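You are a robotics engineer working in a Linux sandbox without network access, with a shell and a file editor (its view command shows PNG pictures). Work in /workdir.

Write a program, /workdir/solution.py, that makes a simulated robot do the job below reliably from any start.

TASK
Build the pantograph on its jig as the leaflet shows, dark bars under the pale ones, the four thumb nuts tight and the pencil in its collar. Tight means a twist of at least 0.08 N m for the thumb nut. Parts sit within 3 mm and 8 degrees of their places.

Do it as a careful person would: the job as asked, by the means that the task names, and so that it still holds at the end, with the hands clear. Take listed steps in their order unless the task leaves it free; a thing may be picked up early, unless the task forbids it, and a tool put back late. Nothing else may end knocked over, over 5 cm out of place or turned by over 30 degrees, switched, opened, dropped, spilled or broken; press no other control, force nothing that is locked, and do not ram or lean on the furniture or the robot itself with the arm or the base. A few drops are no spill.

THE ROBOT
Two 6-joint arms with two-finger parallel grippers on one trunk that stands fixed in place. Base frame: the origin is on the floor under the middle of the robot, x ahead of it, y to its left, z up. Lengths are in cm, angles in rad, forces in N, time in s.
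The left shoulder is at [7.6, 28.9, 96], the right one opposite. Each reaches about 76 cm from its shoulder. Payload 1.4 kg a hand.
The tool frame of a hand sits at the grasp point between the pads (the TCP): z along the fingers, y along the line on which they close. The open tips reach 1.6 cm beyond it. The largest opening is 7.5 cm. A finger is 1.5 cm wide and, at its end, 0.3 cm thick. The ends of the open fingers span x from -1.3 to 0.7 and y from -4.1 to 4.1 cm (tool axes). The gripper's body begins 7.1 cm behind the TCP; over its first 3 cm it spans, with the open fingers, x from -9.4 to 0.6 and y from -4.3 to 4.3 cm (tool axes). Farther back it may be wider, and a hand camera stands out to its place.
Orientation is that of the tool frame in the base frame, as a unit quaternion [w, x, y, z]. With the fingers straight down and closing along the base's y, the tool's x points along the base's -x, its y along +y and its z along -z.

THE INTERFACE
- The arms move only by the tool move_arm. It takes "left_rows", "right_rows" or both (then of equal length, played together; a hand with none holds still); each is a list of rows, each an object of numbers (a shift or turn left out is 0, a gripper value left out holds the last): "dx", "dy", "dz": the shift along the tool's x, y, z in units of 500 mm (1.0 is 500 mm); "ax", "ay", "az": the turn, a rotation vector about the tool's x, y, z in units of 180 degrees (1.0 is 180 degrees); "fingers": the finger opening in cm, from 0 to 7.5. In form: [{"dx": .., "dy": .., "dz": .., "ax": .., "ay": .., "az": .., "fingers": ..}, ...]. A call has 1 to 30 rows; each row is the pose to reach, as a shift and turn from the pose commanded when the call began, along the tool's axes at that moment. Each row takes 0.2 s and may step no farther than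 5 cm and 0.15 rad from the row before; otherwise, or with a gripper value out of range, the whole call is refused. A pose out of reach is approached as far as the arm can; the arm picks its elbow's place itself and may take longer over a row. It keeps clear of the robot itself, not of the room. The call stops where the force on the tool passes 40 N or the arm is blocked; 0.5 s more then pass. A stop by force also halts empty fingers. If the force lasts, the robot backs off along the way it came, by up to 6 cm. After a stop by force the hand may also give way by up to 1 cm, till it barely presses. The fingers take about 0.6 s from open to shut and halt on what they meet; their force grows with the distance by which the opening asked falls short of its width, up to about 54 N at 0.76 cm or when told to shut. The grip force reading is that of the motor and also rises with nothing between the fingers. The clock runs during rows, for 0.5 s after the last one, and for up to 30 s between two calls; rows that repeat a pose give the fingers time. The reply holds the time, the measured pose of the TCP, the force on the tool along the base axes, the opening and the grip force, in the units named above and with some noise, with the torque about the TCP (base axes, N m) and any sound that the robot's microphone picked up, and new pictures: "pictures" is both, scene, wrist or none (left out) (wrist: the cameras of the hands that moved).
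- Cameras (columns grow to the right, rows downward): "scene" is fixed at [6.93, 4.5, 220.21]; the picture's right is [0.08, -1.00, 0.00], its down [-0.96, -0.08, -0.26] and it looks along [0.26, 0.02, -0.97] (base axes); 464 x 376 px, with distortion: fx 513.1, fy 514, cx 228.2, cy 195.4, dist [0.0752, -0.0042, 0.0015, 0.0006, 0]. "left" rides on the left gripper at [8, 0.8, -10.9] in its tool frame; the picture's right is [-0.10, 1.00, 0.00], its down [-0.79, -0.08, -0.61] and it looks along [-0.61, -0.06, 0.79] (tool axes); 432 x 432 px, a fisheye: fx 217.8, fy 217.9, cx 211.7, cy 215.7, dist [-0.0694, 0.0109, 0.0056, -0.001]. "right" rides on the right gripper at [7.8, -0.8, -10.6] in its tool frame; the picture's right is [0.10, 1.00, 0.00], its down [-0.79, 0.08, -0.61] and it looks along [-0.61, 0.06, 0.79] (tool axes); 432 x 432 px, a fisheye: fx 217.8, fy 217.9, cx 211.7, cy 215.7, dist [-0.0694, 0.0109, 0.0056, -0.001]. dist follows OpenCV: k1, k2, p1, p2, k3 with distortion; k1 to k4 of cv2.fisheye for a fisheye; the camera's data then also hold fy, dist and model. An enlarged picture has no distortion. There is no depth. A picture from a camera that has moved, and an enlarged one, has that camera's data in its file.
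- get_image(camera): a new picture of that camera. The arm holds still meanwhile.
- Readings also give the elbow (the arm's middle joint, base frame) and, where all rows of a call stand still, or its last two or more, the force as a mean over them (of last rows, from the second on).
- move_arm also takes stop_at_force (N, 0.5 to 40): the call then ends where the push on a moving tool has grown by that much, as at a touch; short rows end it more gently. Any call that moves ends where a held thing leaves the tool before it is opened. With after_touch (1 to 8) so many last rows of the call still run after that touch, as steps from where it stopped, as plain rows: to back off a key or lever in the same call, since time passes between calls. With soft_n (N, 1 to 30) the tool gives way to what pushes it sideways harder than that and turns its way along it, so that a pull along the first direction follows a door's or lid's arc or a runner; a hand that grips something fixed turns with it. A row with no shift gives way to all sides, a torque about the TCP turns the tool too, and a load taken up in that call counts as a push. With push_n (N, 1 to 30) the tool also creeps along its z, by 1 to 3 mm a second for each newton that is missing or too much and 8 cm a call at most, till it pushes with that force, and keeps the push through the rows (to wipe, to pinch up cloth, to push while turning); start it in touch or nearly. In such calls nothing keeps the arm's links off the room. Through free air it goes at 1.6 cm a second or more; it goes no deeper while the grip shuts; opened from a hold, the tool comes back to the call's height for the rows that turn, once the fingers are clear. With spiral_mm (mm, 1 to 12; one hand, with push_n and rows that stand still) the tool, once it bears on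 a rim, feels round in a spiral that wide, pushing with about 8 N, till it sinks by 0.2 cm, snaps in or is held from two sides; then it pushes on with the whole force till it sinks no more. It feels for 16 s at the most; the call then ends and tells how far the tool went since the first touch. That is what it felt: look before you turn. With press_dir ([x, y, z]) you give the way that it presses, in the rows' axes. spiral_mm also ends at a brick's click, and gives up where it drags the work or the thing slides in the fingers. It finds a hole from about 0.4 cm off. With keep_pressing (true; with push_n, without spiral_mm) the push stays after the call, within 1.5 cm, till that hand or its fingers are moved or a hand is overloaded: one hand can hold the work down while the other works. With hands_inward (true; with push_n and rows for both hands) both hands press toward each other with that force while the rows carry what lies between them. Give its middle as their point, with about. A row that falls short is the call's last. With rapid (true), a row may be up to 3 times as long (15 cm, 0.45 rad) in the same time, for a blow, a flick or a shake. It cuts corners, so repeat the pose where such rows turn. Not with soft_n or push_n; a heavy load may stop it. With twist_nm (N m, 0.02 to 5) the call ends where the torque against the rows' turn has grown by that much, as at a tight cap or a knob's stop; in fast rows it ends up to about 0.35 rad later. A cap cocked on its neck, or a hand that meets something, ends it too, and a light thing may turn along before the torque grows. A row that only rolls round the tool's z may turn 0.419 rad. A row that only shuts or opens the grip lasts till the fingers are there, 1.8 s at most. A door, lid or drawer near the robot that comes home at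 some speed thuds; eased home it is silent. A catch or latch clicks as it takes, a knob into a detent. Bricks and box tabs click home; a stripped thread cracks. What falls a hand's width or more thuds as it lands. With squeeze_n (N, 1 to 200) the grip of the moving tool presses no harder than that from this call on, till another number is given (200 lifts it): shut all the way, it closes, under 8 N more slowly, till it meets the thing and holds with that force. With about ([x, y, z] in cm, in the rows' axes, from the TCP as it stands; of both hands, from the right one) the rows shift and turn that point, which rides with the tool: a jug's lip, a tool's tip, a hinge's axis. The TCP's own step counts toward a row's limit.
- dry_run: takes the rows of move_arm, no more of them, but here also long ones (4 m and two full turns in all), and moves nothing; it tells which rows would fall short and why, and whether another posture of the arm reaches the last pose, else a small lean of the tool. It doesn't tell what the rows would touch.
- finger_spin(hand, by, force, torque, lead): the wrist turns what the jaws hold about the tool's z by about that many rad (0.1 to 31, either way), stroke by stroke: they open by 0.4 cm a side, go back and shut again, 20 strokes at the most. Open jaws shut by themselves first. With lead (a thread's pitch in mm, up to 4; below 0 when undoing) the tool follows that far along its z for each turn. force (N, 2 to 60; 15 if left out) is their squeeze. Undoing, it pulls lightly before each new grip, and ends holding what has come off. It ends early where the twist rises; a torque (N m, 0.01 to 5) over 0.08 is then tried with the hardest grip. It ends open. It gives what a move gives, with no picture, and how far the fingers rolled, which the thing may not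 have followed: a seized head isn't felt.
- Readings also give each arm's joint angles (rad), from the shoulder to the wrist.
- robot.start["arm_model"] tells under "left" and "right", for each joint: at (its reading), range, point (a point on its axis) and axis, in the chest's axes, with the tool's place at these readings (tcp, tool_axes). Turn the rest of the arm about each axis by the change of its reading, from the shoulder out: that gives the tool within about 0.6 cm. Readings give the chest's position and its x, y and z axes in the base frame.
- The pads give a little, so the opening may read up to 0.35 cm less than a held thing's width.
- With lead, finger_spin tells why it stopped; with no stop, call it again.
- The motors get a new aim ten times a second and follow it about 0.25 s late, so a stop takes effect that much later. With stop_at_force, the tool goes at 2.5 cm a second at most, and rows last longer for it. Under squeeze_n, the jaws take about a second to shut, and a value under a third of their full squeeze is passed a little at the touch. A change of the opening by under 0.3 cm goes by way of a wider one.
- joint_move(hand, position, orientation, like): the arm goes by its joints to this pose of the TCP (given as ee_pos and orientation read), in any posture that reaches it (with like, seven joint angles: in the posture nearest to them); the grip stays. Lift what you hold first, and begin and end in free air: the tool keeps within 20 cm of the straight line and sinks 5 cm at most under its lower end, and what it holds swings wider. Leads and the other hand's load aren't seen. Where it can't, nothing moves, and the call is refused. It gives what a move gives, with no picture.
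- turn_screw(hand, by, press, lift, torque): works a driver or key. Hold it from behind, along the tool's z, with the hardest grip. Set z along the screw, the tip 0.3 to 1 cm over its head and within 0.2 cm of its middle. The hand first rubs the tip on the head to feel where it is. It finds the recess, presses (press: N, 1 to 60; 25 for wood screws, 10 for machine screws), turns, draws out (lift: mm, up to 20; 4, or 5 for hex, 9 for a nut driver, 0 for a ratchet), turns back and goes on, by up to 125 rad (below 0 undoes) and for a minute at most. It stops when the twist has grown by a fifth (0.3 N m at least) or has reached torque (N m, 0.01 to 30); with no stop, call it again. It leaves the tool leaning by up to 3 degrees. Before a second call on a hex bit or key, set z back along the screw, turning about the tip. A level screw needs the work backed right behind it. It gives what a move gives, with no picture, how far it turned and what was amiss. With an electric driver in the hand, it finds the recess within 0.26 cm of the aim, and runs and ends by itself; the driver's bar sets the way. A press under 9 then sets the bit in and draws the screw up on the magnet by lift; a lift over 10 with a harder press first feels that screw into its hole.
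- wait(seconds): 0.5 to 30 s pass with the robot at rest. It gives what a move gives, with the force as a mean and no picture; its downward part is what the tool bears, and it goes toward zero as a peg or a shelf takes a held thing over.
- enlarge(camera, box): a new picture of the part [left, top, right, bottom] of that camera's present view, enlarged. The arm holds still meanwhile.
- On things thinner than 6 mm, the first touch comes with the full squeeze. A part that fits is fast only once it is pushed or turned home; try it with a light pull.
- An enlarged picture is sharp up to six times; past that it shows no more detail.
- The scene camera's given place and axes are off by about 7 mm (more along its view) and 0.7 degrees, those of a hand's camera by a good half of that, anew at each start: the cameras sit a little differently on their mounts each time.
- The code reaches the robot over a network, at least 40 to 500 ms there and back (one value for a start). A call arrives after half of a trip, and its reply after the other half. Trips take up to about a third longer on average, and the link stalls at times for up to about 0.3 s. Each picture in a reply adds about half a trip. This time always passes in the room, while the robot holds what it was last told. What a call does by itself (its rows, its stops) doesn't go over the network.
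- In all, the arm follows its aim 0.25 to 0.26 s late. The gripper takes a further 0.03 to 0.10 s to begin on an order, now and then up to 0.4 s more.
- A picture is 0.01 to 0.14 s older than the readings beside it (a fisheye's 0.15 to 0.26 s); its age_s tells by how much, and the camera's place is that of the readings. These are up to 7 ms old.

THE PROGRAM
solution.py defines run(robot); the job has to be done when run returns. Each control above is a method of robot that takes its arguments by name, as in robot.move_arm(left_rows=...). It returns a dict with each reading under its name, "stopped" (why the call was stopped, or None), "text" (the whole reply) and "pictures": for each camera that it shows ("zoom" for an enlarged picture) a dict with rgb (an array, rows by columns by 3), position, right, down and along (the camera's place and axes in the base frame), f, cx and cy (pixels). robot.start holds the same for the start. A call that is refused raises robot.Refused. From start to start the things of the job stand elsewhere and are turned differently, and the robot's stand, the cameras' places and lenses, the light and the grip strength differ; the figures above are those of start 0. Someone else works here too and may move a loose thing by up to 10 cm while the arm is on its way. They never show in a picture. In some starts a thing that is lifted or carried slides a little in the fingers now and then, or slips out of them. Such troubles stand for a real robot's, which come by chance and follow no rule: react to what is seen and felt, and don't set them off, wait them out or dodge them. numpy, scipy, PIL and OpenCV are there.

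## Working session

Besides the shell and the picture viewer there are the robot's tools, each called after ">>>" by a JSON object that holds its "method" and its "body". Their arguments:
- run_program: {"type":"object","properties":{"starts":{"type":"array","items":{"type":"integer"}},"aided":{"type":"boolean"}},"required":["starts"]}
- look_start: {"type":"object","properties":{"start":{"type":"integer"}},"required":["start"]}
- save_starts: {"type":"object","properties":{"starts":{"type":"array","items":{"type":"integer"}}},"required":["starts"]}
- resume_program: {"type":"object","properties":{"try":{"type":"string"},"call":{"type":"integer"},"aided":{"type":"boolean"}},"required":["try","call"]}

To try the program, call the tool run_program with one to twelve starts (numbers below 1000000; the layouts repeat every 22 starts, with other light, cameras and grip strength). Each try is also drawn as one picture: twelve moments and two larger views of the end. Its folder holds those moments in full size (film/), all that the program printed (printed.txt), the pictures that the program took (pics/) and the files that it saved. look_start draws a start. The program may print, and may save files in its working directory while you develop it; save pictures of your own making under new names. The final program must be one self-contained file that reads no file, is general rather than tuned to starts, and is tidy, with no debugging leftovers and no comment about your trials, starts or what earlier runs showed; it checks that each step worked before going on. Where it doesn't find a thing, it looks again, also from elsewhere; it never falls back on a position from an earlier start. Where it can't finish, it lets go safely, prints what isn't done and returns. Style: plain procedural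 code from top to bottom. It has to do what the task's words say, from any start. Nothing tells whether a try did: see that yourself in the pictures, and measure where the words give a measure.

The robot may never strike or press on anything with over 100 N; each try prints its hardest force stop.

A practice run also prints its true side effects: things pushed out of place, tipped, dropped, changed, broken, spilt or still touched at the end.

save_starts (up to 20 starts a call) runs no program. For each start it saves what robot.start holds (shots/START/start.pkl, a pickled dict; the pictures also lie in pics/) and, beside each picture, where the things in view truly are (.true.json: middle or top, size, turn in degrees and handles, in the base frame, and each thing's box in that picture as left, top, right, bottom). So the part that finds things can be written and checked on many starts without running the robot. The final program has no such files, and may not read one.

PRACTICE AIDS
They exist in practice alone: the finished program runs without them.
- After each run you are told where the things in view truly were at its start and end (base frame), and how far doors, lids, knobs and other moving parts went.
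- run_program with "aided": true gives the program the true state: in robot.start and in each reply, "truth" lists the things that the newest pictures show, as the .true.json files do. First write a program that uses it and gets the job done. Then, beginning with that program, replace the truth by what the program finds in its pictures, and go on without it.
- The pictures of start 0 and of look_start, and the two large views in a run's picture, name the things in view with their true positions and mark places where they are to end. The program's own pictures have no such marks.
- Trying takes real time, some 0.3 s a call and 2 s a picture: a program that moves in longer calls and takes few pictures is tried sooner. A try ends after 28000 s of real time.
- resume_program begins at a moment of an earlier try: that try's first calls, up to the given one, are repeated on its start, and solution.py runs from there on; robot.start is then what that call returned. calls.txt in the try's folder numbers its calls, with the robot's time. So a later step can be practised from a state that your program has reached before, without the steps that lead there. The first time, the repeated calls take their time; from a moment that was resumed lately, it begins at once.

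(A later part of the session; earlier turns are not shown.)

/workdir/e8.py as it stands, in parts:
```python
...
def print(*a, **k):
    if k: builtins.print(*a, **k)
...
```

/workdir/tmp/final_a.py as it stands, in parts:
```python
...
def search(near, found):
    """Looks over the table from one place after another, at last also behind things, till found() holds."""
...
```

>>> {"method": "run_program", "body": {"starts": [222,224,225,226,228,231,235,236,237,238,239,240], "aided": false}}

```text
start 222: the program ran to its end; ended at 1894 s after 1007 calls; force stops 0; side effects: none; picture: runs/025_start222/film.png
truly, at the start (base frame, cm): pantograph jig middle [55.7, -23.0, 76.5], turned -90.0 degrees; pivot post middle [39.0, -19.9, 76.3], turned -111.0 degrees; pivot post middle [39.5, -57.1, 76.3], turned -34.0 degrees; pivot post middle [70.2, -41.2, 76.3], turned 113.0 degrees; pivot post middle [50.0, -46.5, 76.3], turned 15.0 degrees; long dark bar middle [51.8, 10.9, 75.7], turned 33.0 degrees; short dark bar middle [46.4, 19.3, 75.7], turned 33.0 degrees; short pale bar middle [54.5, 6.7, 75.7], turned 33.0 degrees; long pale bar middle [49.1, 15.1, 76.4], turned 33.0 degrees; red pencil stub middle [73.3, -48.2, 78.7], turned 112.0 degrees; thumb nut middle [55.3, -47.6, 74.7], turned -5.0 degrees; thumb nut middle [45.7, -52.1, 74.7], turned 23.0 degrees; thumb nut middle [39.8, -24.2, 74.7], turned -42.0 degrees; thumb nut middle [64.7, -47.5, 74.7], turned -154.0 degrees; bar rest middle [50.5, 13.0, 74.7], turned -57.0 degrees
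truly, at the end (base frame, cm): pantograph jig middle [55.7, -23.0, 76.5], turned -90.0 degrees; pivot post middle [56.2, -15.3, 77.5], turned -93.0 degrees; pivot post middle [64.2, -23.0, 77.5], turned -1.0 degrees; pivot post middle [48.2, -23.0, 77.5], turned 87.0 degrees; pivot post middle [56.2, -30.7, 77.5], turned -2.0 degrees; long dark bar middle [56.2, -15.3, 77.9], turned -44.0 degrees; short dark bar middle [52.2, -26.9, 77.9], turned -44.0 degrees; short pale bar middle [52.2, -19.1, 78.5], turned 44.0 degrees; long pale bar middle [56.2, -30.7, 79.2], turned -136.0 degrees; red pencil stub middle [48.0, -38.4, 80.2], turned 112.0 degrees; thumb nut middle [64.2, -23.0, 79.5], turned 18.0 degrees; thumb nut middle [56.2, -15.3, 79.5], turned 69.0 degrees; thumb nut middle [56.2, -30.7, 79.5], turned -52.0 degrees; thumb nut middle [48.2, -23.0, 79.5], turned -130.0 degrees; address label middle [59.2, 34.5, 81.5], turned -90.0 degrees; brown carton back bottom flap middle [43.8, 67.5, 75.1], turned to 0.0 degrees (shut 90.0, open 0.0)
truly, parts that move: brown carton right bottom flap turns from 90 (shut) to 0 (open) degrees: -0 at the start, -0 to -0 on the way, -0 at the end; brown carton back bottom flap turns from 90 (shut) to 0 (open) degrees: 0 at the start, 0 to 0 on the way, 0 at the end

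start 224: the program ran to its end; ended at 2123 s after 1026 calls; force stops 0; side effects: none; picture: runs/025_start224/film.png
truly, at the start (base frame, cm): pantograph jig middle [45.7, -3.0, 76.5], turned -90.0 degrees; pivot post middle [68.9, -37.0, 76.3], turned -145.0 degrees; pivot post middle [34.1, -37.5, 76.3], turned -143.0 degrees; pivot post middle [50.4, -37.2, 76.3], turned 180.0 degrees; pivot post middle [71.2, -33.1, 76.3], turned -74.0 degrees; long dark bar middle [42.4, 30.2, 75.7], turned -24.0 degrees; short dark bar middle [46.5, 39.3, 75.7], turned -24.0 degrees; short pale bar middle [40.3, 25.7, 75.7], turned -24.0 degrees; long pale bar middle [44.4, 34.8, 76.4], turned -24.0 degrees; red pencil stub middle [53.9, -25.6, 78.7], turned 91.0 degrees; thumb nut middle [52.3, -31.3, 74.7], turned -161.0 degrees; thumb nut middle [60.8, -25.3, 74.7], turned 46.0 degrees; thumb nut middle [40.3, -28.4, 74.7], turned 62.0 degrees; thumb nut middle [29.3, -31.0, 74.7], turned -169.0 degrees; bar rest middle [43.4, 32.5, 74.7], turned -114.0 degrees
truly, at the end (base frame, cm): pantograph jig middle [45.7, -3.0, 76.5], turned -90.0 degrees; pivot post middle [46.1, -10.7, 77.5], turned 180.0 degrees; pivot post middle [46.2, 4.7, 77.5], turned -92.0 degrees; pivot post middle [54.2, -3.0, 77.5], turned 180.0 degrees; pivot post middle [38.2, -3.0, 77.5], turned -93.0 degrees; long dark bar middle [46.2, 4.7, 77.9], turned -44.0 degrees; short dark bar middle [42.2, -6.9, 77.9], turned -44.0 degrees; short pale bar middle [42.2, 0.9, 78.5], turned 44.0 degrees; long pale bar middle [46.1, -10.7, 79.2], turned -137.0 degrees; red pencil stub middle [38.1, -18.4, 80.2], turned 101.0 degrees; thumb nut middle [38.2, -3.0, 79.5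], turned -40.0 degrees; thumb nut middle [46.2, 4.7, 79.5], turned 101.0 degrees; thumb nut middle [54.2, -3.0, 79.5], turned 98.0 degrees; thumb nut middle [46.1, -10.7, 79.5], turned -123.0 degrees; bar rest middle [43.4, 32.5, 74.7], turned -114.0 degrees; label feeder middle [51.8, 54.5, 77.7], turned -90.0 degrees
Trouble: a pose is out of reach

start 225: the program ran to its end; ended at 1813 s after 1010 calls; force stops 0; side effects: none; picture: runs/025_start225/film.png
truly, at the start (base frame, cm): pantograph jig middle [45.7, 27.0, 76.5], turned -90.0 degrees; pivot post middle [28.5, 38.1, 76.3], turned -25.0 degrees; pivot post middle [29.0, 21.8, 76.3], turned -148.0 degrees; pivot post middle [64.8, -2.8, 76.3], turned 133.0 degrees; pivot post middle [56.0, -4.3, 76.3], turned 167.0 degrees; long dark bar middle [42.7, 55.7, 75.7], turned -12.0 degrees; short dark bar middle [44.8, 65.5, 75.7], turned -12.0 degrees; short pale bar middle [41.6, 50.8, 75.7], turned -12.0 degrees; long pale bar middle [43.7, 60.6, 76.4], turned -12.0 degrees; red pencil stub middle [64.9, 8.4, 78.7], turned 94.0 degrees; thumb nut middle [41.7, 4.6, 74.7], turned -57.0 degrees; thumb nut middle [46.9, 2.8, 74.7], turned 34.0 degrees; thumb nut middle [37.2, -1.3, 74.7], turned 20.0 degrees; thumb nut middle [51.4, -2.0, 74.7], turned 109.0 degrees; bar rest middle [43.2, 58.2, 74.7], turned -102.0 degrees
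truly, at the end (base frame, cm): pantograph jig middle [45.7, 27.0, 76.5], turned -90.0 degrees; pivot post middle [54.2, 27.0, 77.5], turned -91.0 degrees; pivot post middle [38.2, 27.0, 77.5], turned 177.0 degrees; pivot post middle [46.2, 19.3, 77.5], turned -92.0 degrees; long dark bar middle [46.2, 34.7, 77.9], turned -44.0 degrees; short dark bar middle [42.2, 23.1, 77.9], turned -44.0 degrees; short pale bar middle [42.2, 30.9, 78.5], turned 44.0 degrees; long pale bar middle [46.1, 19.3, 79.2], turned -137.0 degrees; red pencil stub middle [38.1, 11.7, 80.2], turned 100.0 degrees; thumb nut middle [46.2, 19.3, 79.5], turned -51.0 degrees; thumb nut middle [46.2, 34.8, 79.5], turned 69.0 degrees; thumb nut middle [54.2, 27.0, 79.5], turned 62.0 degrees; thumb nut middle [38.2, 27.0, 79.5], turned 126.0 degrees; bar rest middle [43.2, 58.2, 74.7], turned -102.0 degrees
Trouble: nut 0 isn't where it was

start 226: the program ran to its end; ended at 1773 s after 954 calls; force stops 0; side effects: none; picture: runs/025_start226/film.png
truly, at the start (base frame, cm): pantograph jig middle [45.7, -3.0, 76.5], turned -90.0 degrees; pivot post middle [60.4, -10.4, 76.3], turned -165.0 degrees; pivot post middle [46.1, -33.7, 76.3], turned 62.0 degrees; pivot post middle [70.9, -31.1, 76.3], turned -162.0 degrees; pivot post middle [44.7, -29.8, 76.3], turned -37.0 degrees; long dark bar middle [46.3, 28.2, 75.7], turned -29.0 degrees; short dark bar middle [51.2, 37.0, 75.7], turned -29.0 degrees; short pale bar middle [43.9, 23.9, 75.7], turned -29.0 degrees; long pale bar middle [48.7, 32.6, 76.4], turned -29.0 degrees; red pencil stub middle [58.3, -27.7, 78.7], turned 58.0 degrees; thumb nut middle [44.2, -25.4, 74.7], turned 174.0 degrees; thumb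 nut middle [65.9, -33.5, 74.7], turned 18.0 degrees; thumb nut middle [28.7, -5.0, 74.7], turned 122.0 degrees; thumb nut middle [50.4, -31.2, 74.7], turned 29.0 degrees; bar rest middle [47.5, 30.4, 74.7], turned -119.0 degrees
truly, at the end (base frame, cm): pantograph jig middle [45.7, -3.0, 76.5], turned -90.0 degrees; pivot post middle [54.2, -3.0, 77.5], turned -180.0 degrees; pivot post middle [38.2, -3.0, 77.5], turned 178.0 degrees; pivot post middle [46.2, -10.7, 77.5], turned -2.0 degrees; long dark bar middle [46.2, 4.8, 77.9], turned -44.0 degrees; short dark bar middle [42.2, -6.9, 77.9], turned -44.0 degrees; short pale bar middle [42.3, 0.9, 78.5], turned 44.0 degrees; long pale bar middle [46.2, -10.8, 79.2], turned -136.0 degrees; red pencil stub middle [38.2, -18.5, 80.2], turned 61.0 degrees; thumb nut middle [46.2, -10.7, 79.5], turned -160.0 degrees; thumb nut middle [38.2, -3.0, 79.5], turned 63.0 degrees; thumb nut middle [46.2, 4.8, 79.5], turned 138.0 degrees; thumb nut middle [54.2, -3.0, 79.5], turned 65.0 degrees; address label middle [49.2, 54.5, 81.5], turned -90.0 degrees; bar rest middle [47.5, 30.4, 74.7], turned -119.0 degrees; label feeder middle [51.8, 54.5, 77.7], turned -90.0 degrees

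start 228: the program ran to its end; ended at 1541 s after 927 calls; force stops 0; side effects: none; picture: runs/025_start228/film.png
truly, at the start (base frame, cm): pantograph jig middle [45.7, 27.0, 76.5], turned -90.0 degrees; pivot post middle [28.4, 21.6, 76.3], turned 6.0 degrees; pivot post middle [47.8, -1.8, 76.3], turned -13.0 degrees; pivot post middle [60.6, 28.1, 76.3], turned 113.0 degrees; pivot post middle [30.3, 13.3, 76.3], turned 157.0 degrees; long dark bar middle [42.7, 57.4, 75.7], turned -9.0 degrees; short dark bar middle [44.2, 67.3, 75.7], turned -9.0 degrees; short pale bar middle [41.9, 52.5, 75.7], turned -9.0 degrees; long pale bar middle [40.7, 63.5, 76.4], turned -9.0 degrees; red pencil stub middle [49.4, 3.5, 78.7], turned 98.0 degrees; thumb nut middle [60.9, 14.9, 74.7], turned -85.0 degrees; thumb nut middle [35.1, -2.2, 74.7], turned 128.0 degrees; thumb nut middle [49.2, -7.9, 74.7], turned -135.0 degrees; thumb nut middle [55.5, 0.6, 74.7], turned 111.0 degrees; bar rest middle [43.1, 59.9, 74.7], turned -99.0 degrees
truly, at the end (base frame, cm): pantograph jig middle [45.7, 27.0, 76.5], turned -90.0 degrees; pivot post middle [46.2, 19.3, 77.5], turned 89.0 degrees; pivot post middle [38.2, 27.0, 77.5], turned 89.0 degrees; pivot post middle [54.2, 27.0, 77.5], turned 178.0 degrees; long dark bar middle [46.2, 34.7, 77.9], turned -44.0 degrees; short dark bar middle [42.2, 23.1, 77.9], turned -44.0 degrees; short pale bar middle [42.2, 30.9, 78.5], turned 44.0 degrees; long pale bar middle [46.2, 19.3, 79.2], turned -137.0 degrees; red pencil stub middle [38.1, 11.6, 80.2], turned 100.0 degrees; thumb nut middle [46.2, 19.3, 79.5], turned -106.0 degrees; thumb nut middle [54.2, 27.0, 79.5], turned 175.0 degrees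; thumb nut middle [38.2, 27.0, 79.5], turned -104.0 degrees; thumb nut middle [46.2, 34.7, 79.5], turned 147.0 degrees; bar rest middle [43.1, 59.8, 74.7], turned -99.0 degrees

start 231: the program ran to its end; ended at 1995 s after 1091 calls; force stops 0; side effects: none; picture: runs/025_start231/film.png
truly, at the start (base frame, cm): pantograph jig middle [52.0, 0.3, 76.5], turned 88.0 degrees; pivot post middle [44.4, -26.7, 76.3], turned -60.0 degrees; pivot post middle [42.9, -31.8, 76.3], turned 128.0 degrees; pivot post middle [51.1, -21.2, 76.3], turned -33.0 degrees; pivot post middle [56.6, -25.6, 76.3], turned 54.0 degrees; long dark bar middle [50.3, 35.2, 75.7], turned 14.0 degrees; short dark bar middle [47.9, 44.9, 75.7], turned 14.0 degrees; short pale bar middle [51.5, 30.3, 75.7], turned 14.0 degrees; long pale bar middle [49.1, 40.1, 76.4], turned 14.0 degrees; red pencil stub middle [63.3, -22.4, 78.7], turned 94.0 degrees; thumb nut middle [38.8, -26.1, 74.7], turned -119.0 degrees; thumb nut middle [52.3, -31.1, 74.7], turned -96.0 degrees; thumb nut middle [31.3, -29.7, 74.7], turned 99.0 degrees; thumb nut middle [32.1, -19.3, 74.7], turned -109.0 degrees; bar rest middle [49.7, 37.6, 74.7], turned -76.0 degrees
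truly, at the end (base frame, cm): pantograph jig middle [52.0, 0.3, 76.5], turned 88.0 degrees; pivot post middle [43.5, 0.5, 77.5], turned -92.0 degrees; pivot post middle [51.7, 8.0, 77.5], turned 178.0 degrees; pivot post middle [51.3, -7.4, 77.5], turned 88.0 degrees; long dark bar middle [51.2, -7.4, 77.9], turned -45.0 degrees; short dark bar middle [55.6, 4.1, 77.9], turned -45.0 degrees; short pale bar middle [55.4, -3.6, 78.5], turned -138.0 degrees; long pale bar middle [51.7, 8.0, 79.2], turned 42.0 degrees; red pencil stub middle [59.8, 15.5, 80.2], turned 126.0 degrees; thumb nut middle [51.3, -7.4, 79.5], turned -81.0 degrees; thumb nut middle [43.5, 0.5, 79.5], turned -64.0 degrees; thumb nut middle [59.5, 0.1, 79.5], turned -178.0 degrees; thumb nut middle [51.7, 8.0, 79.5], turned -58.0 degrees; bar rest middle [49.7, 37.6, 74.7], turned -76.0 degrees; address label middle [54.2, 59.5, 81.5], turned -90.0 degrees; label feeder middle [56.8, 59.5, 77.7], turned -90.0 degrees

start 235: the program ran to its end; ended at 2244 s after 1125 calls; force stops 0; side effects: none; picture: runs/025_start235/film.png
truly, at the start (base frame, cm): pantograph jig middle [55.7, 7.0, 76.5], turned -90.0 degrees; pivot post middle [40.2, 10.8, 76.3], turned 36.0 degrees; pivot post middle [47.6, -23.9, 76.3], turned 81.0 degrees; pivot post middle [50.9, -20.1, 76.3], turned -113.0 degrees; pivot post middle [42.0, -18.2, 76.3], turned -62.0 degrees; long dark bar middle [53.6, 39.2, 75.7], turned 11.0 degrees; short dark bar middle [51.7, 49.0, 75.7], turned 11.0 degrees; short pale bar middle [54.5, 34.3, 75.7], turned 11.0 degrees; long pale bar middle [52.7, 44.1, 76.4], turned 11.0 degrees; red pencil stub middle [61.2, -15.8, 78.7], turned 96.0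 degrees; thumb nut middle [70.5, -23.5, 74.7], turned 66.0 degrees; thumb nut middle [72.7, -18.4, 74.7], turned 59.0 degrees; thumb nut middle [55.7, -18.4, 74.7], turned 18.0 degrees; thumb nut middle [40.6, 0.7, 74.7], turned 139.0 degrees; bar rest middle [53.1, 41.7, 74.7], turned -79.0 degrees
truly, at the end (base frame, cm): pantograph jig middle [55.7, 7.0, 76.5], turned -90.0 degrees; pivot post middle [56.2, 14.7, 77.5], turned 90.0 degrees; pivot post middle [48.2, 7.0, 77.5], turned -93.0 degrees; long dark bar middle [56.2, 14.7, 77.9], turned -44.0 degrees; short dark bar middle [52.2, 3.2, 77.9], turned -44.0 degrees; short pale bar middle [52.2, 10.9, 78.5], turned 44.0 degrees; long pale bar middle [56.1, -0.8, 79.2], turned -136.0 degrees; red pencil stub middle [48.1, -8.4, 80.2], turned 111.0 degrees; thumb nut middle [56.2, -0.7, 79.5], turned 95.0 degrees; thumb nut middle [48.2, 7.0, 79.5], turned 100.0 degrees; thumb nut middle [56.2, 14.7, 79.5], turned 53.0 degrees; thumb nut middle [64.2, 7.0, 79.5], turned 151.0 degrees; bar rest middle [53.1, 41.7, 74.7], turned -79.0 degrees
Trouble: nut 0 isn't where it was

start 236: the program ran to its end; ended at 2352 s after 1191 calls; force stops 0; side effects: none; picture: runs/025_start236/film.png
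truly, at the start (base frame, cm): pantograph jig middle [55.7, -8.0, 76.5], turned -90.0 degrees; pivot post middle [50.3, -39.6, 76.3], turned 108.0 degrees; pivot post middle [37.9, -28.6, 76.3], turned 111.0 degrees; pivot post middle [45.2, -37.9, 76.3], turned -43.0 degrees; pivot post middle [38.2, -33.0, 76.3], turned 44.0 degrees; long dark bar middle [60.6, 24.1, 75.7], turned 32.0 degrees; short dark bar middle [55.3, 32.7, 75.7], turned 32.0 degrees; short pale bar middle [63.2, 19.9, 75.7], turned 32.0 degrees; long pale bar middle [58.0, 28.4, 76.4], turned 32.0 degrees; red pencil stub middle [70.9, -38.1, 78.7], turned 61.0 degrees; thumb nut middle [39.8, -8.6, 74.7], turned -95.0 degrees; thumb nut middle [51.6, -31.7, 74.7], turned 140.0 degrees; thumb nut middle [57.0, -37.5, 74.7], turned -15.0 degrees; thumb nut middle [44.4, -32.1, 74.7], turned -57.0 degrees; address label middle [59.2, 49.5, 81.5], turned -90.0 degrees; label feeder middle [61.8, 49.5, 77.7], turned -90.0 degrees
truly, at the end (base frame, cm): pantograph jig middle [55.7, -8.0, 76.5], turned -90.0 degrees; pivot post middle [56.2, -15.8, 77.5], turned 87.0 degrees; pivot post middle [64.2, -8.0, 77.5], turned 90.0 degrees; pivot post middle [56.2, -0.3, 77.5], turned -3.0 degrees; pivot post middle [48.2, -8.0, 77.5], turned 90.0 degrees; long dark bar middle [56.2, -0.3, 77.9], turned -44.0 degrees; short dark bar middle [52.2, -11.9, 77.9], turned -44.0 degrees; short pale bar middle [52.2, -4.1, 78.5], turned -136.0 degrees; long pale bar middle [56.2, -15.7, 79.2], turned -136.0 degrees; red pencil stub middle [70.9, -38.1, 78.7], turned 61.0 degrees; thumb nut middle [56.2, -0.3, 79.5], turned -79.0 degrees; thumb nut middle [46.7, -32.5, 74.9], turned 174.0 degrees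; thumb nut middle [64.2, -8.0, 79.5], turned 11.0 degrees; thumb nut middle [56.2, -15.8, 79.5], turned -30.0 degrees; address label middle [59.2, 49.5, 81.5], turned -90.0 degrees; label feeder middle [61.8, 49.5, 77.7], turned -90.0 degrees
Trouble: stopped in row 10 (right hand): the held thing left the tool
Trouble: nut 1 isn't where it was
Trouble: nut 1 couldn't be gripped where it lay
Trouble: nut 1 isn't where it was
Trouble: nut 1 isn't where it was
Trouble: nut 1 lies otherwise than it seemed
Trouble: nut 1 isn't where it was
Trouble: nut 1 lies otherwise than it seemed
Trouble: nut 1 isn't where it was
Trouble: nut 1 isn't where it was
Trouble: nut 1 isn't where it was
Trouble: nut 1 isn't where it was
Trouble: nut 1 isn't where it was
Not done: nut at base
Not done: pencil at ring

start 237: the program ran to its end; ended at 2210 s after 1080 calls; force stops 0; side effects: none; picture: runs/025_start237/film.png
truly, at the start (base frame, cm): pantograph jig middle [52.4, -14.5, 76.5], turned -91.0 degrees; pivot post middle [38.1, -23.2, 76.3], turned -94.0 degrees; pivot post middle [57.2, -47.7, 76.3], turned 145.0 degrees; pivot post middle [68.7, -26.2, 76.3], turned -48.0 degrees; pivot post middle [42.4, -47.6, 76.3], turned -146.0 degrees; long dark bar middle [55.6, 20.5, 75.7], turned 24.0 degrees; short dark bar middle [51.6, 29.6, 75.7], turned 24.0 degrees; short pale bar middle [57.6, 15.9, 75.7], turned 24.0 degrees; long pale bar middle [53.6, 25.0, 76.4], turned 24.0 degrees; red pencil stub middle [66.6, -39.7, 78.7], turned 100.0 degrees; thumb nut middle [36.2, -17.2, 74.7], turned 1.0 degrees; thumb nut middle [53.6, -38.4, 74.7], turned -147.0 degrees; thumb nut middle [74.4, -38.0, 74.7], turned -179.0 degrees; thumb nut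 middle [65.0, -48.4, 74.7], turned -125.0 degrees; address label middle [59.2, 44.5, 81.5], turned -90.0 degrees; bar rest middle [54.6, 22.8, 74.7], turned -66.0 degrees
truly, at the end (base frame, cm): pantograph jig middle [52.4, -14.5, 76.5], turned -91.0 degrees; pivot post middle [53.0, -6.7, 77.5], turned -88.0 degrees; pivot post middle [60.9, -14.6, 77.5], turned 179.0 degrees; pivot post middle [44.9, -14.4, 77.5], turned -92.0 degrees; pivot post middle [52.8, -22.3, 77.5], turned -93.0 degrees; long dark bar middle [53.0, -6.8, 77.9], turned -45.0 degrees; short dark bar middle [48.9, -18.3, 77.9], turned 135.0 degrees; short pale bar middle [49.0, -10.6, 78.5], turned -136.0 degrees; long pale bar middle [52.8, -22.3, 79.2], turned -137.0 degrees; red pencil stub middle [44.6, -29.9, 80.2], turned 106.0 degrees; thumb nut middle [53.0, -6.7, 79.5], turned 15.0 degrees; thumb nut middle [60.9, -14.6, 79.5], turned -119.0 degrees; thumb nut middle [44.9, -14.4, 79.5], turned 173.0 degrees; thumb nut middle [52.8, -22.3, 79.5], turned -100.0 degrees; address label middle [59.2, 44.5, 81.5], turned -90.0 degrees; bar rest middle [54.6, 22.8, 74.7], turned -66.0 degrees
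Trouble: long pale bar isn't where it was

start 238: the program ran to its end; ended at 2676 s after 1345 calls; force stops 1, the hardest at 40 N; side effects: none; picture: runs/025_start238/film.png
truly, at the start (base frame, cm): pantograph jig middle [50.7, -3.0, 76.5], turned -90.0 degrees; pivot post middle [63.2, -30.6, 76.3], turned 132.0 degrees; pivot post middle [41.7, -27.2, 76.3], turned 141.0 degrees; pivot post middle [32.0, -36.8, 76.3], turned -144.0 degrees; pivot post middle [39.9, -37.6, 76.3], turned 40.0 degrees; long dark bar middle [51.3, 27.0, 75.7], turned -32.0 degrees; short dark bar middle [56.7, 35.4, 75.7], turned -32.0 degrees; short pale bar middle [48.6, 22.8, 75.7], turned -32.0 degrees; long pale bar middle [54.0, 31.2, 76.4], turned -32.0 degrees; red pencil stub middle [55.7, -31.1, 78.7], turned 115.0 degrees; thumb nut middle [35.2, 1.0, 74.7], turned -58.0 degrees; thumb nut middle [37.6, -25.8, 74.7], turned 88.0 degrees; thumb nut middle [75.5, -34.5, 74.7], turned -123.0 degrees; thumb nut middle [35.8, -7.5, 74.7], turned -161.0 degrees; address label middle [54.2, 54.5, 81.5], turned -90.0 degrees; bar rest middle [52.7, 29.1, 74.7], turned -122.0 degrees
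truly, at the end (base frame, cm): pantograph jig middle [49.0, -1.0, 76.5], turned -90.0 degrees; pivot post middle [41.5, -1.0, 77.5], turned 90.0 degrees; pivot post middle [49.5, -8.8, 77.5], turned -180.0 degrees; long dark bar middle [49.5, 6.7, 77.9], turned -44.0 degrees; short dark bar middle [45.5, -4.9, 77.9], turned -44.0 degrees; short pale bar middle [45.5, 2.8, 78.5], turned -136.0 degrees; long pale bar middle [49.4, -8.8, 79.2], turned -136.0 degrees; red pencil stub middle [41.4, -16.4, 80.2], turned 139.0 degrees; thumb nut middle [49.5, 6.7, 79.5], turned -40.0 degrees; thumb nut middle [49.5, -8.8, 79.5], turned 112.0 degrees; thumb nut middle [41.5, -1.0, 79.5], turned -59.0 degrees; thumb nut middle [57.5, -1.1, 79.5], turned -172.0 degrees; address label middle [54.2, 54.5, 81.5], turned -90.0 degrees; bar rest middle [52.7, 29.1, 74.7], turned -122.0 degrees; pencil block middle [55.9, -31.0, 76.0], turned 115.0 degrees; label feeder middle [56.8, 54.5, 77.7], turned -90.0 degrees
Trouble: stopped in row 13 (left hand): the held thing left the tool
Trouble: long pale bar isn't where it was
Trouble: nut 0 isn't tight yet
Trouble: stopped in row 11 (right hand): the arm was blocked (hand on something outside)
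Trouble: nut 3 can't be taken this way
Trouble: stopped in row 9 (right hand): the force on the tool passed its limit at 40 N (the readings are from after the stop)
Trouble: stopped in row 30 (right hand): the arm was blocked (hand on something outside)
Trouble: the jig isn't where it was
Trouble: the jig isn't where it was

start 239: the program ran to its end; ended at 1847 s after 964 calls; force stops 0; side effects: none; picture: runs/025_start239/film.png
truly, at the start (base frame, cm): pantograph jig middle [46.7, -4.5, 76.5], turned 85.0 degrees; pivot post middle [50.4, -27.1, 76.3], turned -8.0 degrees; pivot post middle [45.2, -35.7, 76.3], turned 102.0 degrees; pivot post middle [58.5, -37.5, 76.3], turned 2.0 degrees; pivot post middle [53.9, -27.7, 76.3], turned -61.0 degrees; long dark bar middle [50.1, 27.5, 75.7], turned -5.0 degrees; short dark bar middle [50.9, 37.5, 75.7], turned -5.0 degrees; short pale bar middle [49.6, 22.5, 75.7], turned -5.0 degrees; long pale bar middle [43.7, 33.7, 76.2], turned 175.0 degrees; red pencil stub middle [52.6, -35.9, 78.7], turned 67.0 degrees; thumb nut middle [40.5, -30.6, 74.7], turned 126.0 degrees; thumb nut middle [61.3, -33.4, 74.7], turned -148.0 degrees; thumb nut middle [33.9, -26.8, 74.7], turned -11.0 degrees; thumb nut middle [45.1, -31.5, 74.7], turned -57.0 degrees; bar rest middle [50.3, 30.0, 74.7], turned -95.0 degrees; address label middle [54.2, 54.5, 81.5], turned -90.0 degrees
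truly, at the end (base frame, cm): pantograph jig middle [46.7, -4.5, 76.5], turned 85.0 degrees; pivot post middle [38.2, -3.7, 77.5], turned -5.0 degrees; pivot post middle [46.9, 3.2, 77.5], turned 85.0 degrees; pivot post middle [54.2, -5.2, 77.5], turned -8.0 degrees; pivot post middle [45.5, -12.2, 77.5], turned -97.0 degrees; long dark bar middle [45.5, -12.2, 77.9], turned -49.0 degrees; short dark bar middle [50.5, -1.0, 77.9], turned -49.0 degrees; short pale bar middle [49.8, -8.7, 78.5], turned -141.0 degrees; long pale bar middle [46.9, 3.2, 79.2], turned 38.0 degrees; red pencil stub middle [55.6, 10.1, 80.2], turned 116.0 degrees; thumb nut middle [38.2, -3.7, 79.5], turned 168.0 degrees; thumb nut middle [54.2, -5.2, 79.5], turned -106.0 degrees; thumb nut middle [45.5, -12.2, 79.5], turned 15.0 degrees; thumb nut middle [46.9, 3.2, 79.5], turned -4.0 degrees; pencil block middle [52.6, -36.1, 76.0], turned 66.0 degrees; bar rest middle [50.3, 30.0, 74.7], turned -95.0 degrees

start 240: the program ran to its end; ended at 1856 s after 879 calls; force stops 0; side effects: none; picture: runs/025_start240/film.png
truly, at the start (base frame, cm): pantograph jig middle [45.7, 27.0, 76.5], turned -90.0 degrees; pivot post middle [31.1, 24.1, 76.3], turned -161.0 degrees; pivot post middle [27.8, 18.8, 76.3], turned 7.0 degrees; pivot post middle [50.7, 2.7, 76.3], turned 149.0 degrees; pivot post middle [60.4, 30.5, 76.3], turned 100.0 degrees; long dark bar middle [38.9, 58.1, 75.7], turned -3.0 degrees; short dark bar middle [39.5, 68.0, 75.7], turned -3.0 degrees; short pale bar middle [38.6, 53.1, 75.7], turned -3.0 degrees; long pale bar middle [40.0, 64.1, 76.4], turned 178.0 degrees; red pencil stub middle [53.6, -4.5, 78.7], turned 85.0 degrees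; thumb nut middle [36.7, -7.9, 74.7], turned -61.0 degrees; thumb nut middle [37.9, -3.2, 74.7], turned 159.0 degrees; thumb nut middle [31.0, 8.4, 74.7], turned -150.0 degrees; thumb nut middle [29.4, 13.5, 74.7], turned -37.0 degrees; pencil block middle [53.6, -4.6, 76.0], turned 85.0 degrees; bar rest middle [39.1, 60.6, 74.7], turned -93.0 degrees
truly, at the end (base frame, cm): pantograph jig middle [45.7, 27.0, 76.5], turned -90.0 degrees; pivot post middle [54.2, 27.0, 77.5], turned 179.0 degrees; pivot post middle [46.2, 19.2, 77.5], turned 178.0 degrees; pivot post middle [38.2, 27.0, 77.5], turned 90.0 degrees; long dark bar middle [46.2, 34.7, 77.9], turned -44.0 degrees; short dark bar middle [42.2, 23.1, 77.9], turned -44.0 degrees; short pale bar middle [42.2, 30.9, 78.5], turned 44.0 degrees; long pale bar middle [46.2, 19.2, 79.2], turned -136.0 degrees; red pencil stub middle [38.2, 11.4, 80.2], turned 101.0 degrees; thumb nut middle [46.2, 19.2, 79.5], turned -28.0 degrees; thumb nut middle [54.2, 27.0, 79.5], turned -161.0 degrees; thumb nut middle [38.2, 27.0, 79.5], turned -102.0 degrees; thumb nut middle [46.2, 34.7, 79.5], turned 25.0 degrees; bar rest middle [39.1, 60.5, 74.7], turned -93.0 degrees
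Trouble: nut 1 isn't where it was
```

```bash
cd /workdir; ls runs/025_start236 runs/025_start236/film; ls runs/025_start236/pics | wc -l; ls runs/025_start236/pics | tail -6; grep -n -i 'stop' runs/025_start236/calls.txt | cut -c1-200 | tail -30; tail -5 runs/025_start236/calls.txt | cut -c1-250; echo; grep -n -i 'stop' runs/025_start238/calls.txt | grep -v torque | cut -c1-250
```

```text
runs/025_start236:
calls.txt
film
film.png
pics
printed.txt
solution.py

runs/025_start236/film:
00_0s.png
01_52s.png
02_124s.png
03_201s.png
04_316s.png
05_489s.png
06_805s.png
07_1000s.png
08_1242s.png
09_1531s.png
10_1987s.png
11_2352s.png
946
964_zoom.json
964_zoom.png
982_right.json
982_right.png
983_zoom.json
983_zoom.png
1187 2343.6 s enlarge
1188 2347.4 s move_arm
1189 2347.7 s get_image
1190 2348.1 s enlarge
1191 2351.6 s move_arm
```

View /workdir/runs/025_start236/film.png

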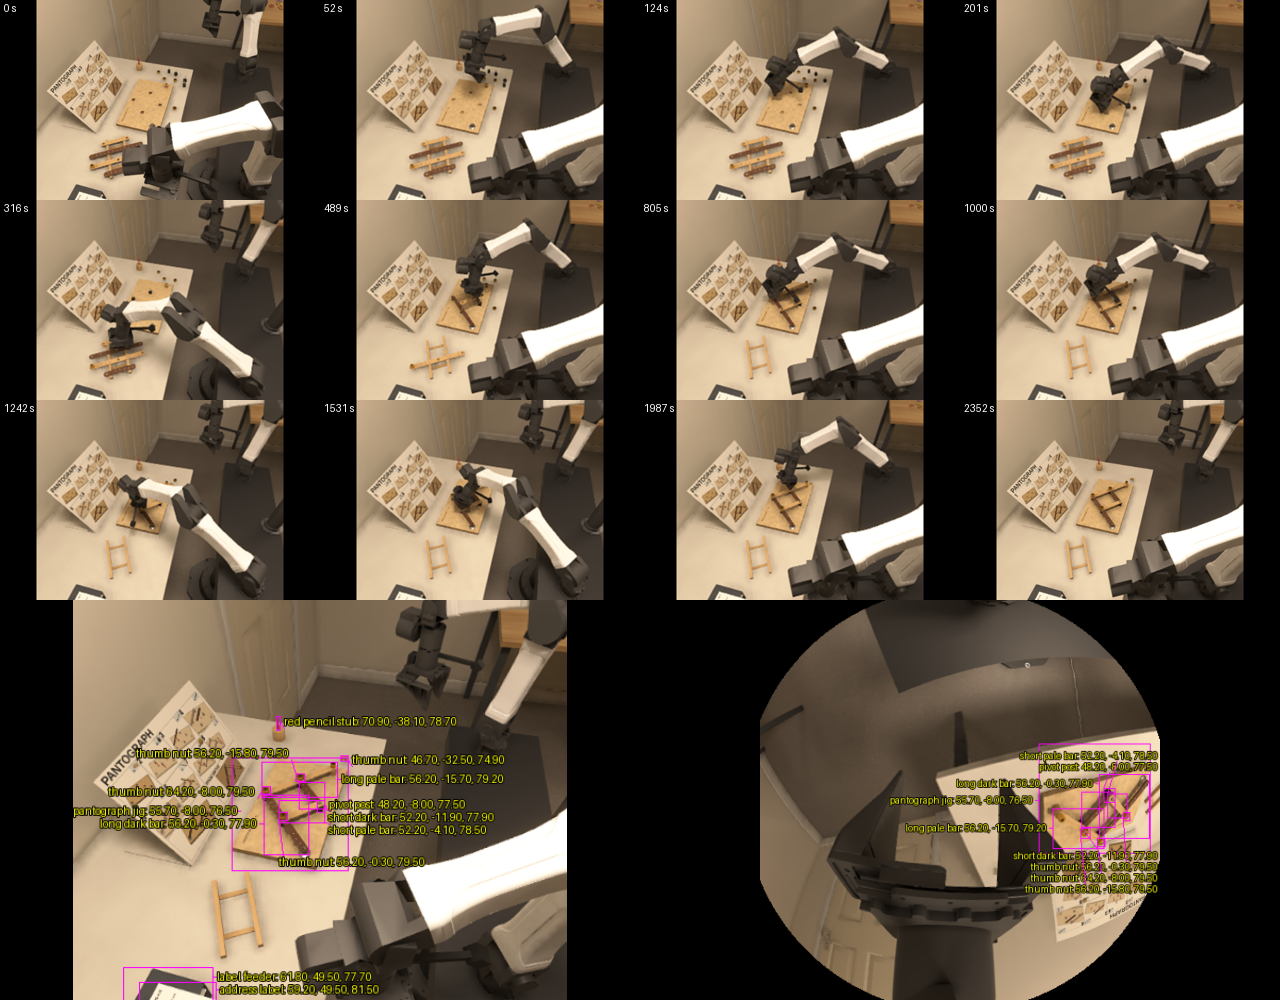

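```bash
cd /workdir; cat > mo.py <<'E'
import sys,glob,os,re,cv2,numpy as np
run,a,b=sys.argv[1],int(sys.argv[2]),int(sys.argv[3]); pat=sys.argv[4] if len(sys.argv)>4 else ''; S=int(sys.argv[5]) if len(sys.argv)>5 else 160; C=int(sys.argv[6]) if len(sys.argv)>6 else 9
fs=[(int(os.path.basename(f).split('_')[0]),f) for f in glob.glob(f'runs/{run}/pics/*.png') if re.search(pat,os.path.basename(f))]
fs=sorted(x for x in fs if a<=x[0]<=b); ims=[]
for n,f in fs:
    im=cv2.resize(cv2.imread(f),(S,S),interpolation=cv2.INTER_AREA); cv2.putText(im,str(n),(2,14),0,0.5,(0,255,255),1); ims.append(im)
while len(ims)%C: ims.append(np.zeros((S,S,3),np.uint8))
cv2.imwrite('tmp/a.png',np.vstack([np.hstack(ims[i:i+C]) for i in range(0,len(ims),C)])); print(len(fs))
E
ls runs/025_start236/pics | grep png | sort -n | tail -150 | tr '\n' ' '; cat runs/025_start236/pics/983_zoom.json
```

```text
925_left.png 926_zoom.png 929_right.png 930_zoom.png 931_zoom.png 933_zoom.png 935_zoom.png 939_zoom.png 941_right.png 942_zoom.png 943_zoom.png 946_right.png 950_right.png 953_right.png 957_right.png 958_zoom.png 960_right.png 961_zoom.png 963_right.png 964_zoom.png 982_right.png 983_zoom.png 1001_right.png 1002_zoom.png 1026_right.png 1027_zoom.png 1045_right.png 1046_zoom.png 1060_right.png 1062_right.png 1063_zoom.png 1065_right.png 1066_zoom.png 1075_right.png 1076_zoom.png 1078_right.png 1079_zoom.png 1084_right.png 1085_zoom.png 1086_zoom.png 1087_zoom.png 1088_zoom.png 1090_right.png 1091_zoom.png 1093_right.png 1094_zoom.png 1096_zoom.png 1102_right.png 1106_right.png 1107_zoom.png 1108_zoom.png 1109_zoom.png 1110_zoom.png 1112_right.png 1113_zoom.png 1115_right.png 1116_zoom.png 1117_zoom.png 1121_right.png 1122_zoom.png 1123_zoom.png 1124_zoom.png 1125_zoom.png 1128_right.png 1129_zoom.png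 1131_right.png 1132_zoom.png 1133_zoom.png 1137_right.png 1138_zoom.png 1139_zoom.png 1140_zoom.png 1141_zoom.png 1143_right.png 1144_zoom.png 1146_right.png 1147_zoom.png 1148_zoom.png 1152_right.png 1153_zoom.png 1154_zoom.png 1155_zoom.png 1156_zoom.png 1158_right.png 1159_zoom.png 1160_zoom.png 1162_zoom.png 1166_right.png 1167_zoom.png 1168_zoom.png 1169_zoom.png 1170_zoom.png 1172_right.png 1173_zoom.png 1175_right.png 1176_zoom.png 1177_zoom.png 1181_right.png 1182_zoom.png 1183_zoom.png 1184_zoom.png 1185_zoom.png 1188_right.png 1189_zoom.png 1193_right.png 1194_zoom.png 1195_zoom.png 1196_zoom.png 1197_zoom.png 1199_right.png 1200_zoom.png 1202_right.png 1203_zoom.png 1207_right.png 1208_zoom.png 1209_zoom.png 1210_zoom.png 1211_zoom.png 1213_right.png 1214_zoom.png 1216_right.png 1217_zoom.png 1218_zoom.png 1222_right.png 1223_zoom.png 1224_zoom.png 1225_zoom.png 1226_zoom.png 1228_right.png 1229_zoom.png 1231_right.png 1232_zoom.png 1233_zoom.png 1237_right.png 1238_zoom.png 1239_zoom.png 1240_zoom.png 1241_zoom.png 1243_right.png 1244_zoom.png 1247_right.png 1248_zoom.png 1249_zoom.png 1253_right.png 1254_zoom.png 1255_zoom.png 1256_zoom.png 1257_zoom.png 1259_right.png 1260_zoom.png {"position": [55.35, -27.87, 87.81], "right": [-0.9956, 0.093, -0.0005], "down": [0.045, 0.4867, 0.8724], "along": [0.0814, 0.8685, -0.4889], "f": 1174.8, "cx": 245.8, "cy": 314.0, "age_s": 0.216}
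```

```bash
cd /workdir; python3 mo.py 025_start236 1084 1180 '' 170 9
```

```text
60
```

View /workdir/tmp/a.png

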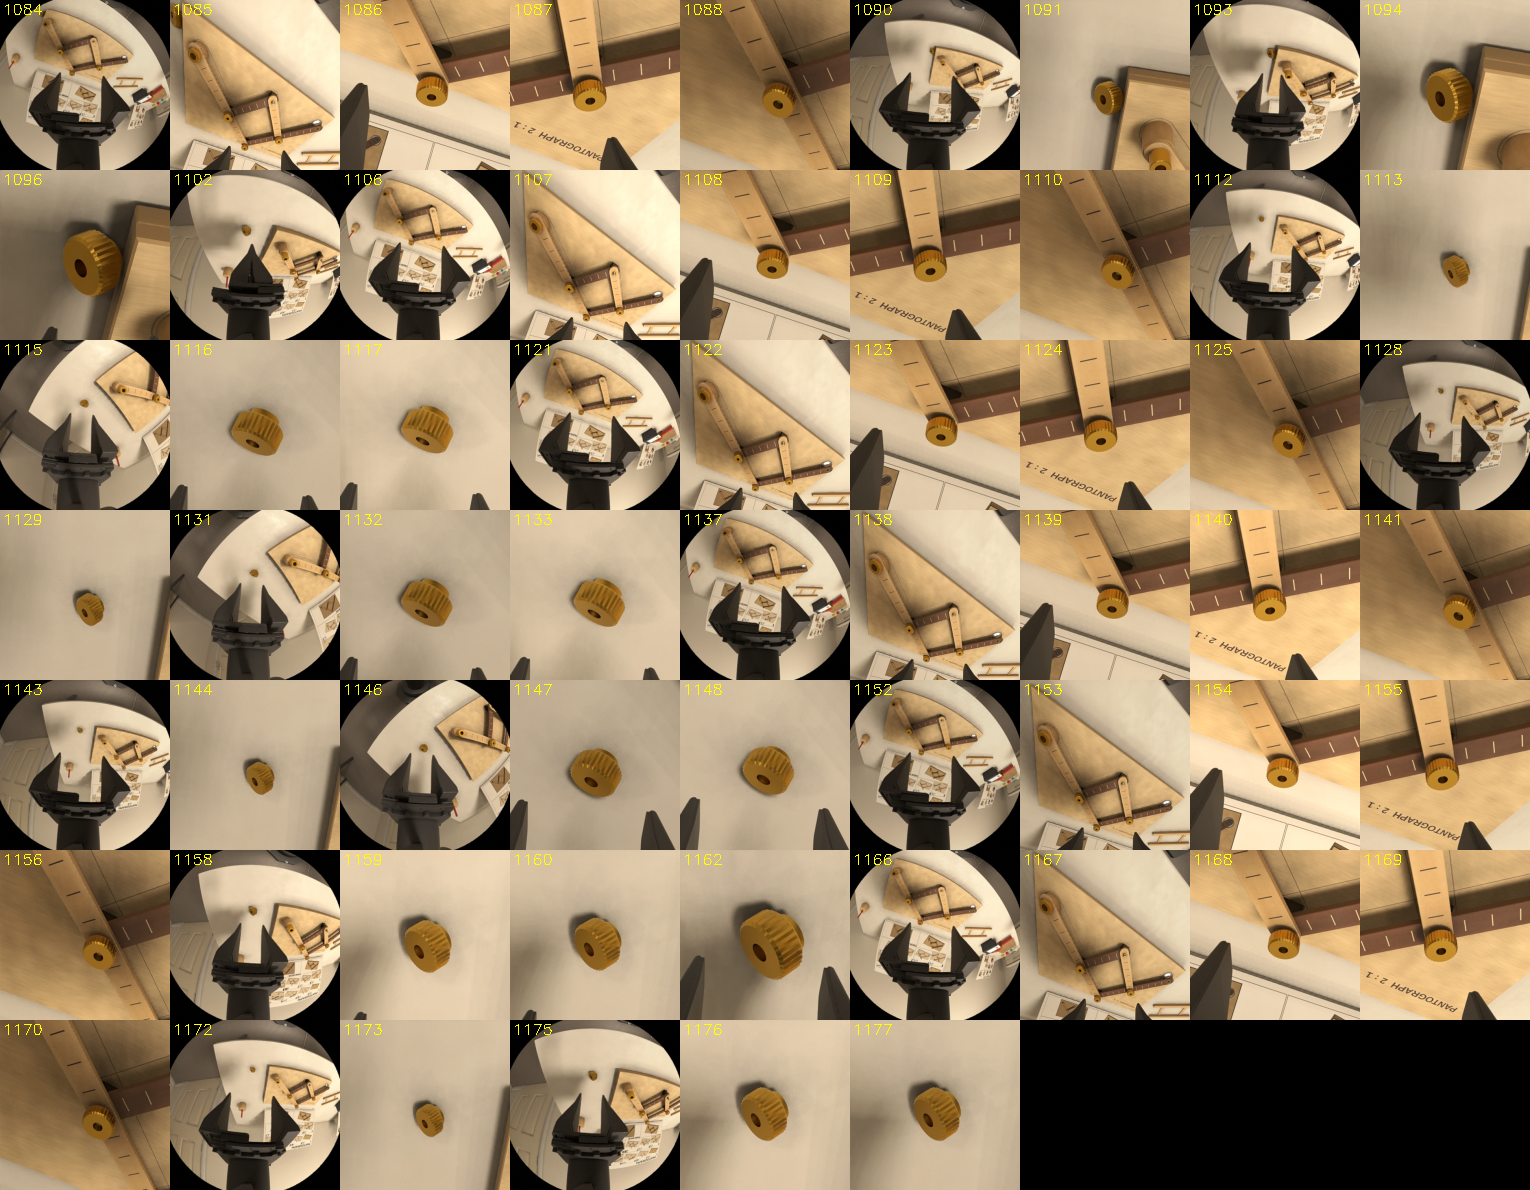

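>>> {"method": "save_starts", "body": {"starts": [236,238]}}

```text
shots/236: start.pkl, pics/000_scene.true.json, pics/000_right.true.json, pics/000_left.true.json
shots/238: start.pkl, pics/000_scene.true.json, pics/000_right.true.json, pics/000_left.true.json
```

```bash
cd /workdir; cat lib.py; cat geo.py | head -40; cat runs/025_start236/pics/1115_right.json
```

```text
import glob,os,pickle,json,time
os.environ['OPENBLAS_NUM_THREADS']='1'
from geo import load,save,tile,plot,read,rz
for f in sorted(glob.glob('/workdir/src/*.py')): exec(compile(open(f).read(),f,'exec'))
def overlay(pic,frame,group,others,sc=1.5,im=None,col=(0,255,255)):
    if im is None: im=cv2.resize(pic['rgb'],None,fx=sc,fy=sc,interpolation=cv2.INTER_CUBIC)
    E=visible_edges([pic],frame,group,others)
    for p in project(pic,apply(frame,E[:,:3])): cv2.circle(im,tuple((((p+.5)*sc-.5)*16).astype(int).tolist()),8,col,-1,cv2.LINE_AA,4)
    return im
def label(im,t): cv2.putText(im,str(t),(2,12),0,.45,(0,0,0),3); cv2.putText(im,str(t),(2,12),0,.45,(0,255,0)); return im
def true_pose(t): return upright([*t['centre'][:2],t['foot_top_z'][0]],np.radians(t['yaw']))
import numpy as np, cv2, json, pickle
from scipy.spatial.transform import Rotation as Rot
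def pose(R,p):
    T=np.eye(4); T[:3,:3]=R; T[:3,3]=p; return T
def rz(a): return Rot.from_rotvec([0,0,a]).as_matrix()
def apply(T,P): return np.asarray(P,float)@T[:3,:3].T+T[:3,3]
inv=np.linalg.inv
def cam_pose(pic):
    R=np.array([pic['right'],pic['down'],pic['along']],float).T
    return pose(Rot.from_matrix(R).as_matrix(),pic['position'])
def project(pic,P):
    P=np.asarray(P,float); x,y,z=P[...,0],P[...,1],P[...,2]
    m=pic.get('model')
    if m=='fisheye':
        r=np.hypot(x,y)+1e-12; th=np.arctan2(r,z); k=pic['dist']; t2=th*th
        s=th*(1+t2*(k[0]+t2*(k[1]+t2*(k[2]+t2*k[3]))))/r
        a,b=x*s,y*s
    else:
        z=np.maximum(z,1e-3); a,b=x/z,y/z
        if m=='radial':
            k=pic['dist']; r2=a*a+b*b; s=1+r2*(k[0]+r2*(k[1]+r2*k[4]))
            a,b=a*s+2*k[2]*a*b+k[3]*(r2+2*a*a), b*s+k[2]*(r2+2*b*b)+2*k[3]*a*b
    return np.stack([pic['f']*a+pic['cx'],pic.get('fy',pic['f'])*b+pic['cy']],-1)
def rays(pic,uv):
    uv=np.asarray(uv,float); a=(uv[...,0]-pic['cx'])/pic['f']; b=(uv[...,1]-pic['cy'])/pic.get('fy',pic['f'])
    m=pic.get('model')
    if m=='fisheye':
        rd=np.hypot(a,b)+1e-12; th=rd.copy(); k=pic['dist']
        for _ in range(12):
            t2=th*th; th=rd/(1+t2*(k[0]+t2*(k[1]+t2*(k[2]+t2*k[3]))))
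        return np.stack([a/rd*np.sin(th),b/rd*np.sin(th),np.cos(th)],-1)
    if m=='radial':
        k=pic['dist']; x,y=a.copy(),b.copy()
        for _ in range(10):
            r2=x*x+y*y; s=1+r2*(k[0]+r2*(k[1]+r2*k[4]))
            x,y=(a-2*k[2]*x*y-k[3]*(r2+2*x*x))/s,(b-k[2]*(r2+2*y*y)-2*k[3]*x*y)/s
        a,b=x,y
    d=np.stack([a,b,np.ones_like(a)],-1); return d/np.linalg.norm(d,axis=-1,keepdims=True)
def load(path):
    path=path.replace('.png','').replace('.json','')
{"position": [40.84, -26.87, 94.96], "right": [0.7188, 0.6952, -0.0079], "down": [0.5721, -0.5849, 0.5751], "along": [0.3952, -0.4178, -0.818], "f": 217.8, "cx": 211.7, "cy": 215.7, "fy": 217.9, "dist": [-0.0694, 0.0109, 0.0056, -0.001], "model": "fisheye", "age_s": 0.217}
```

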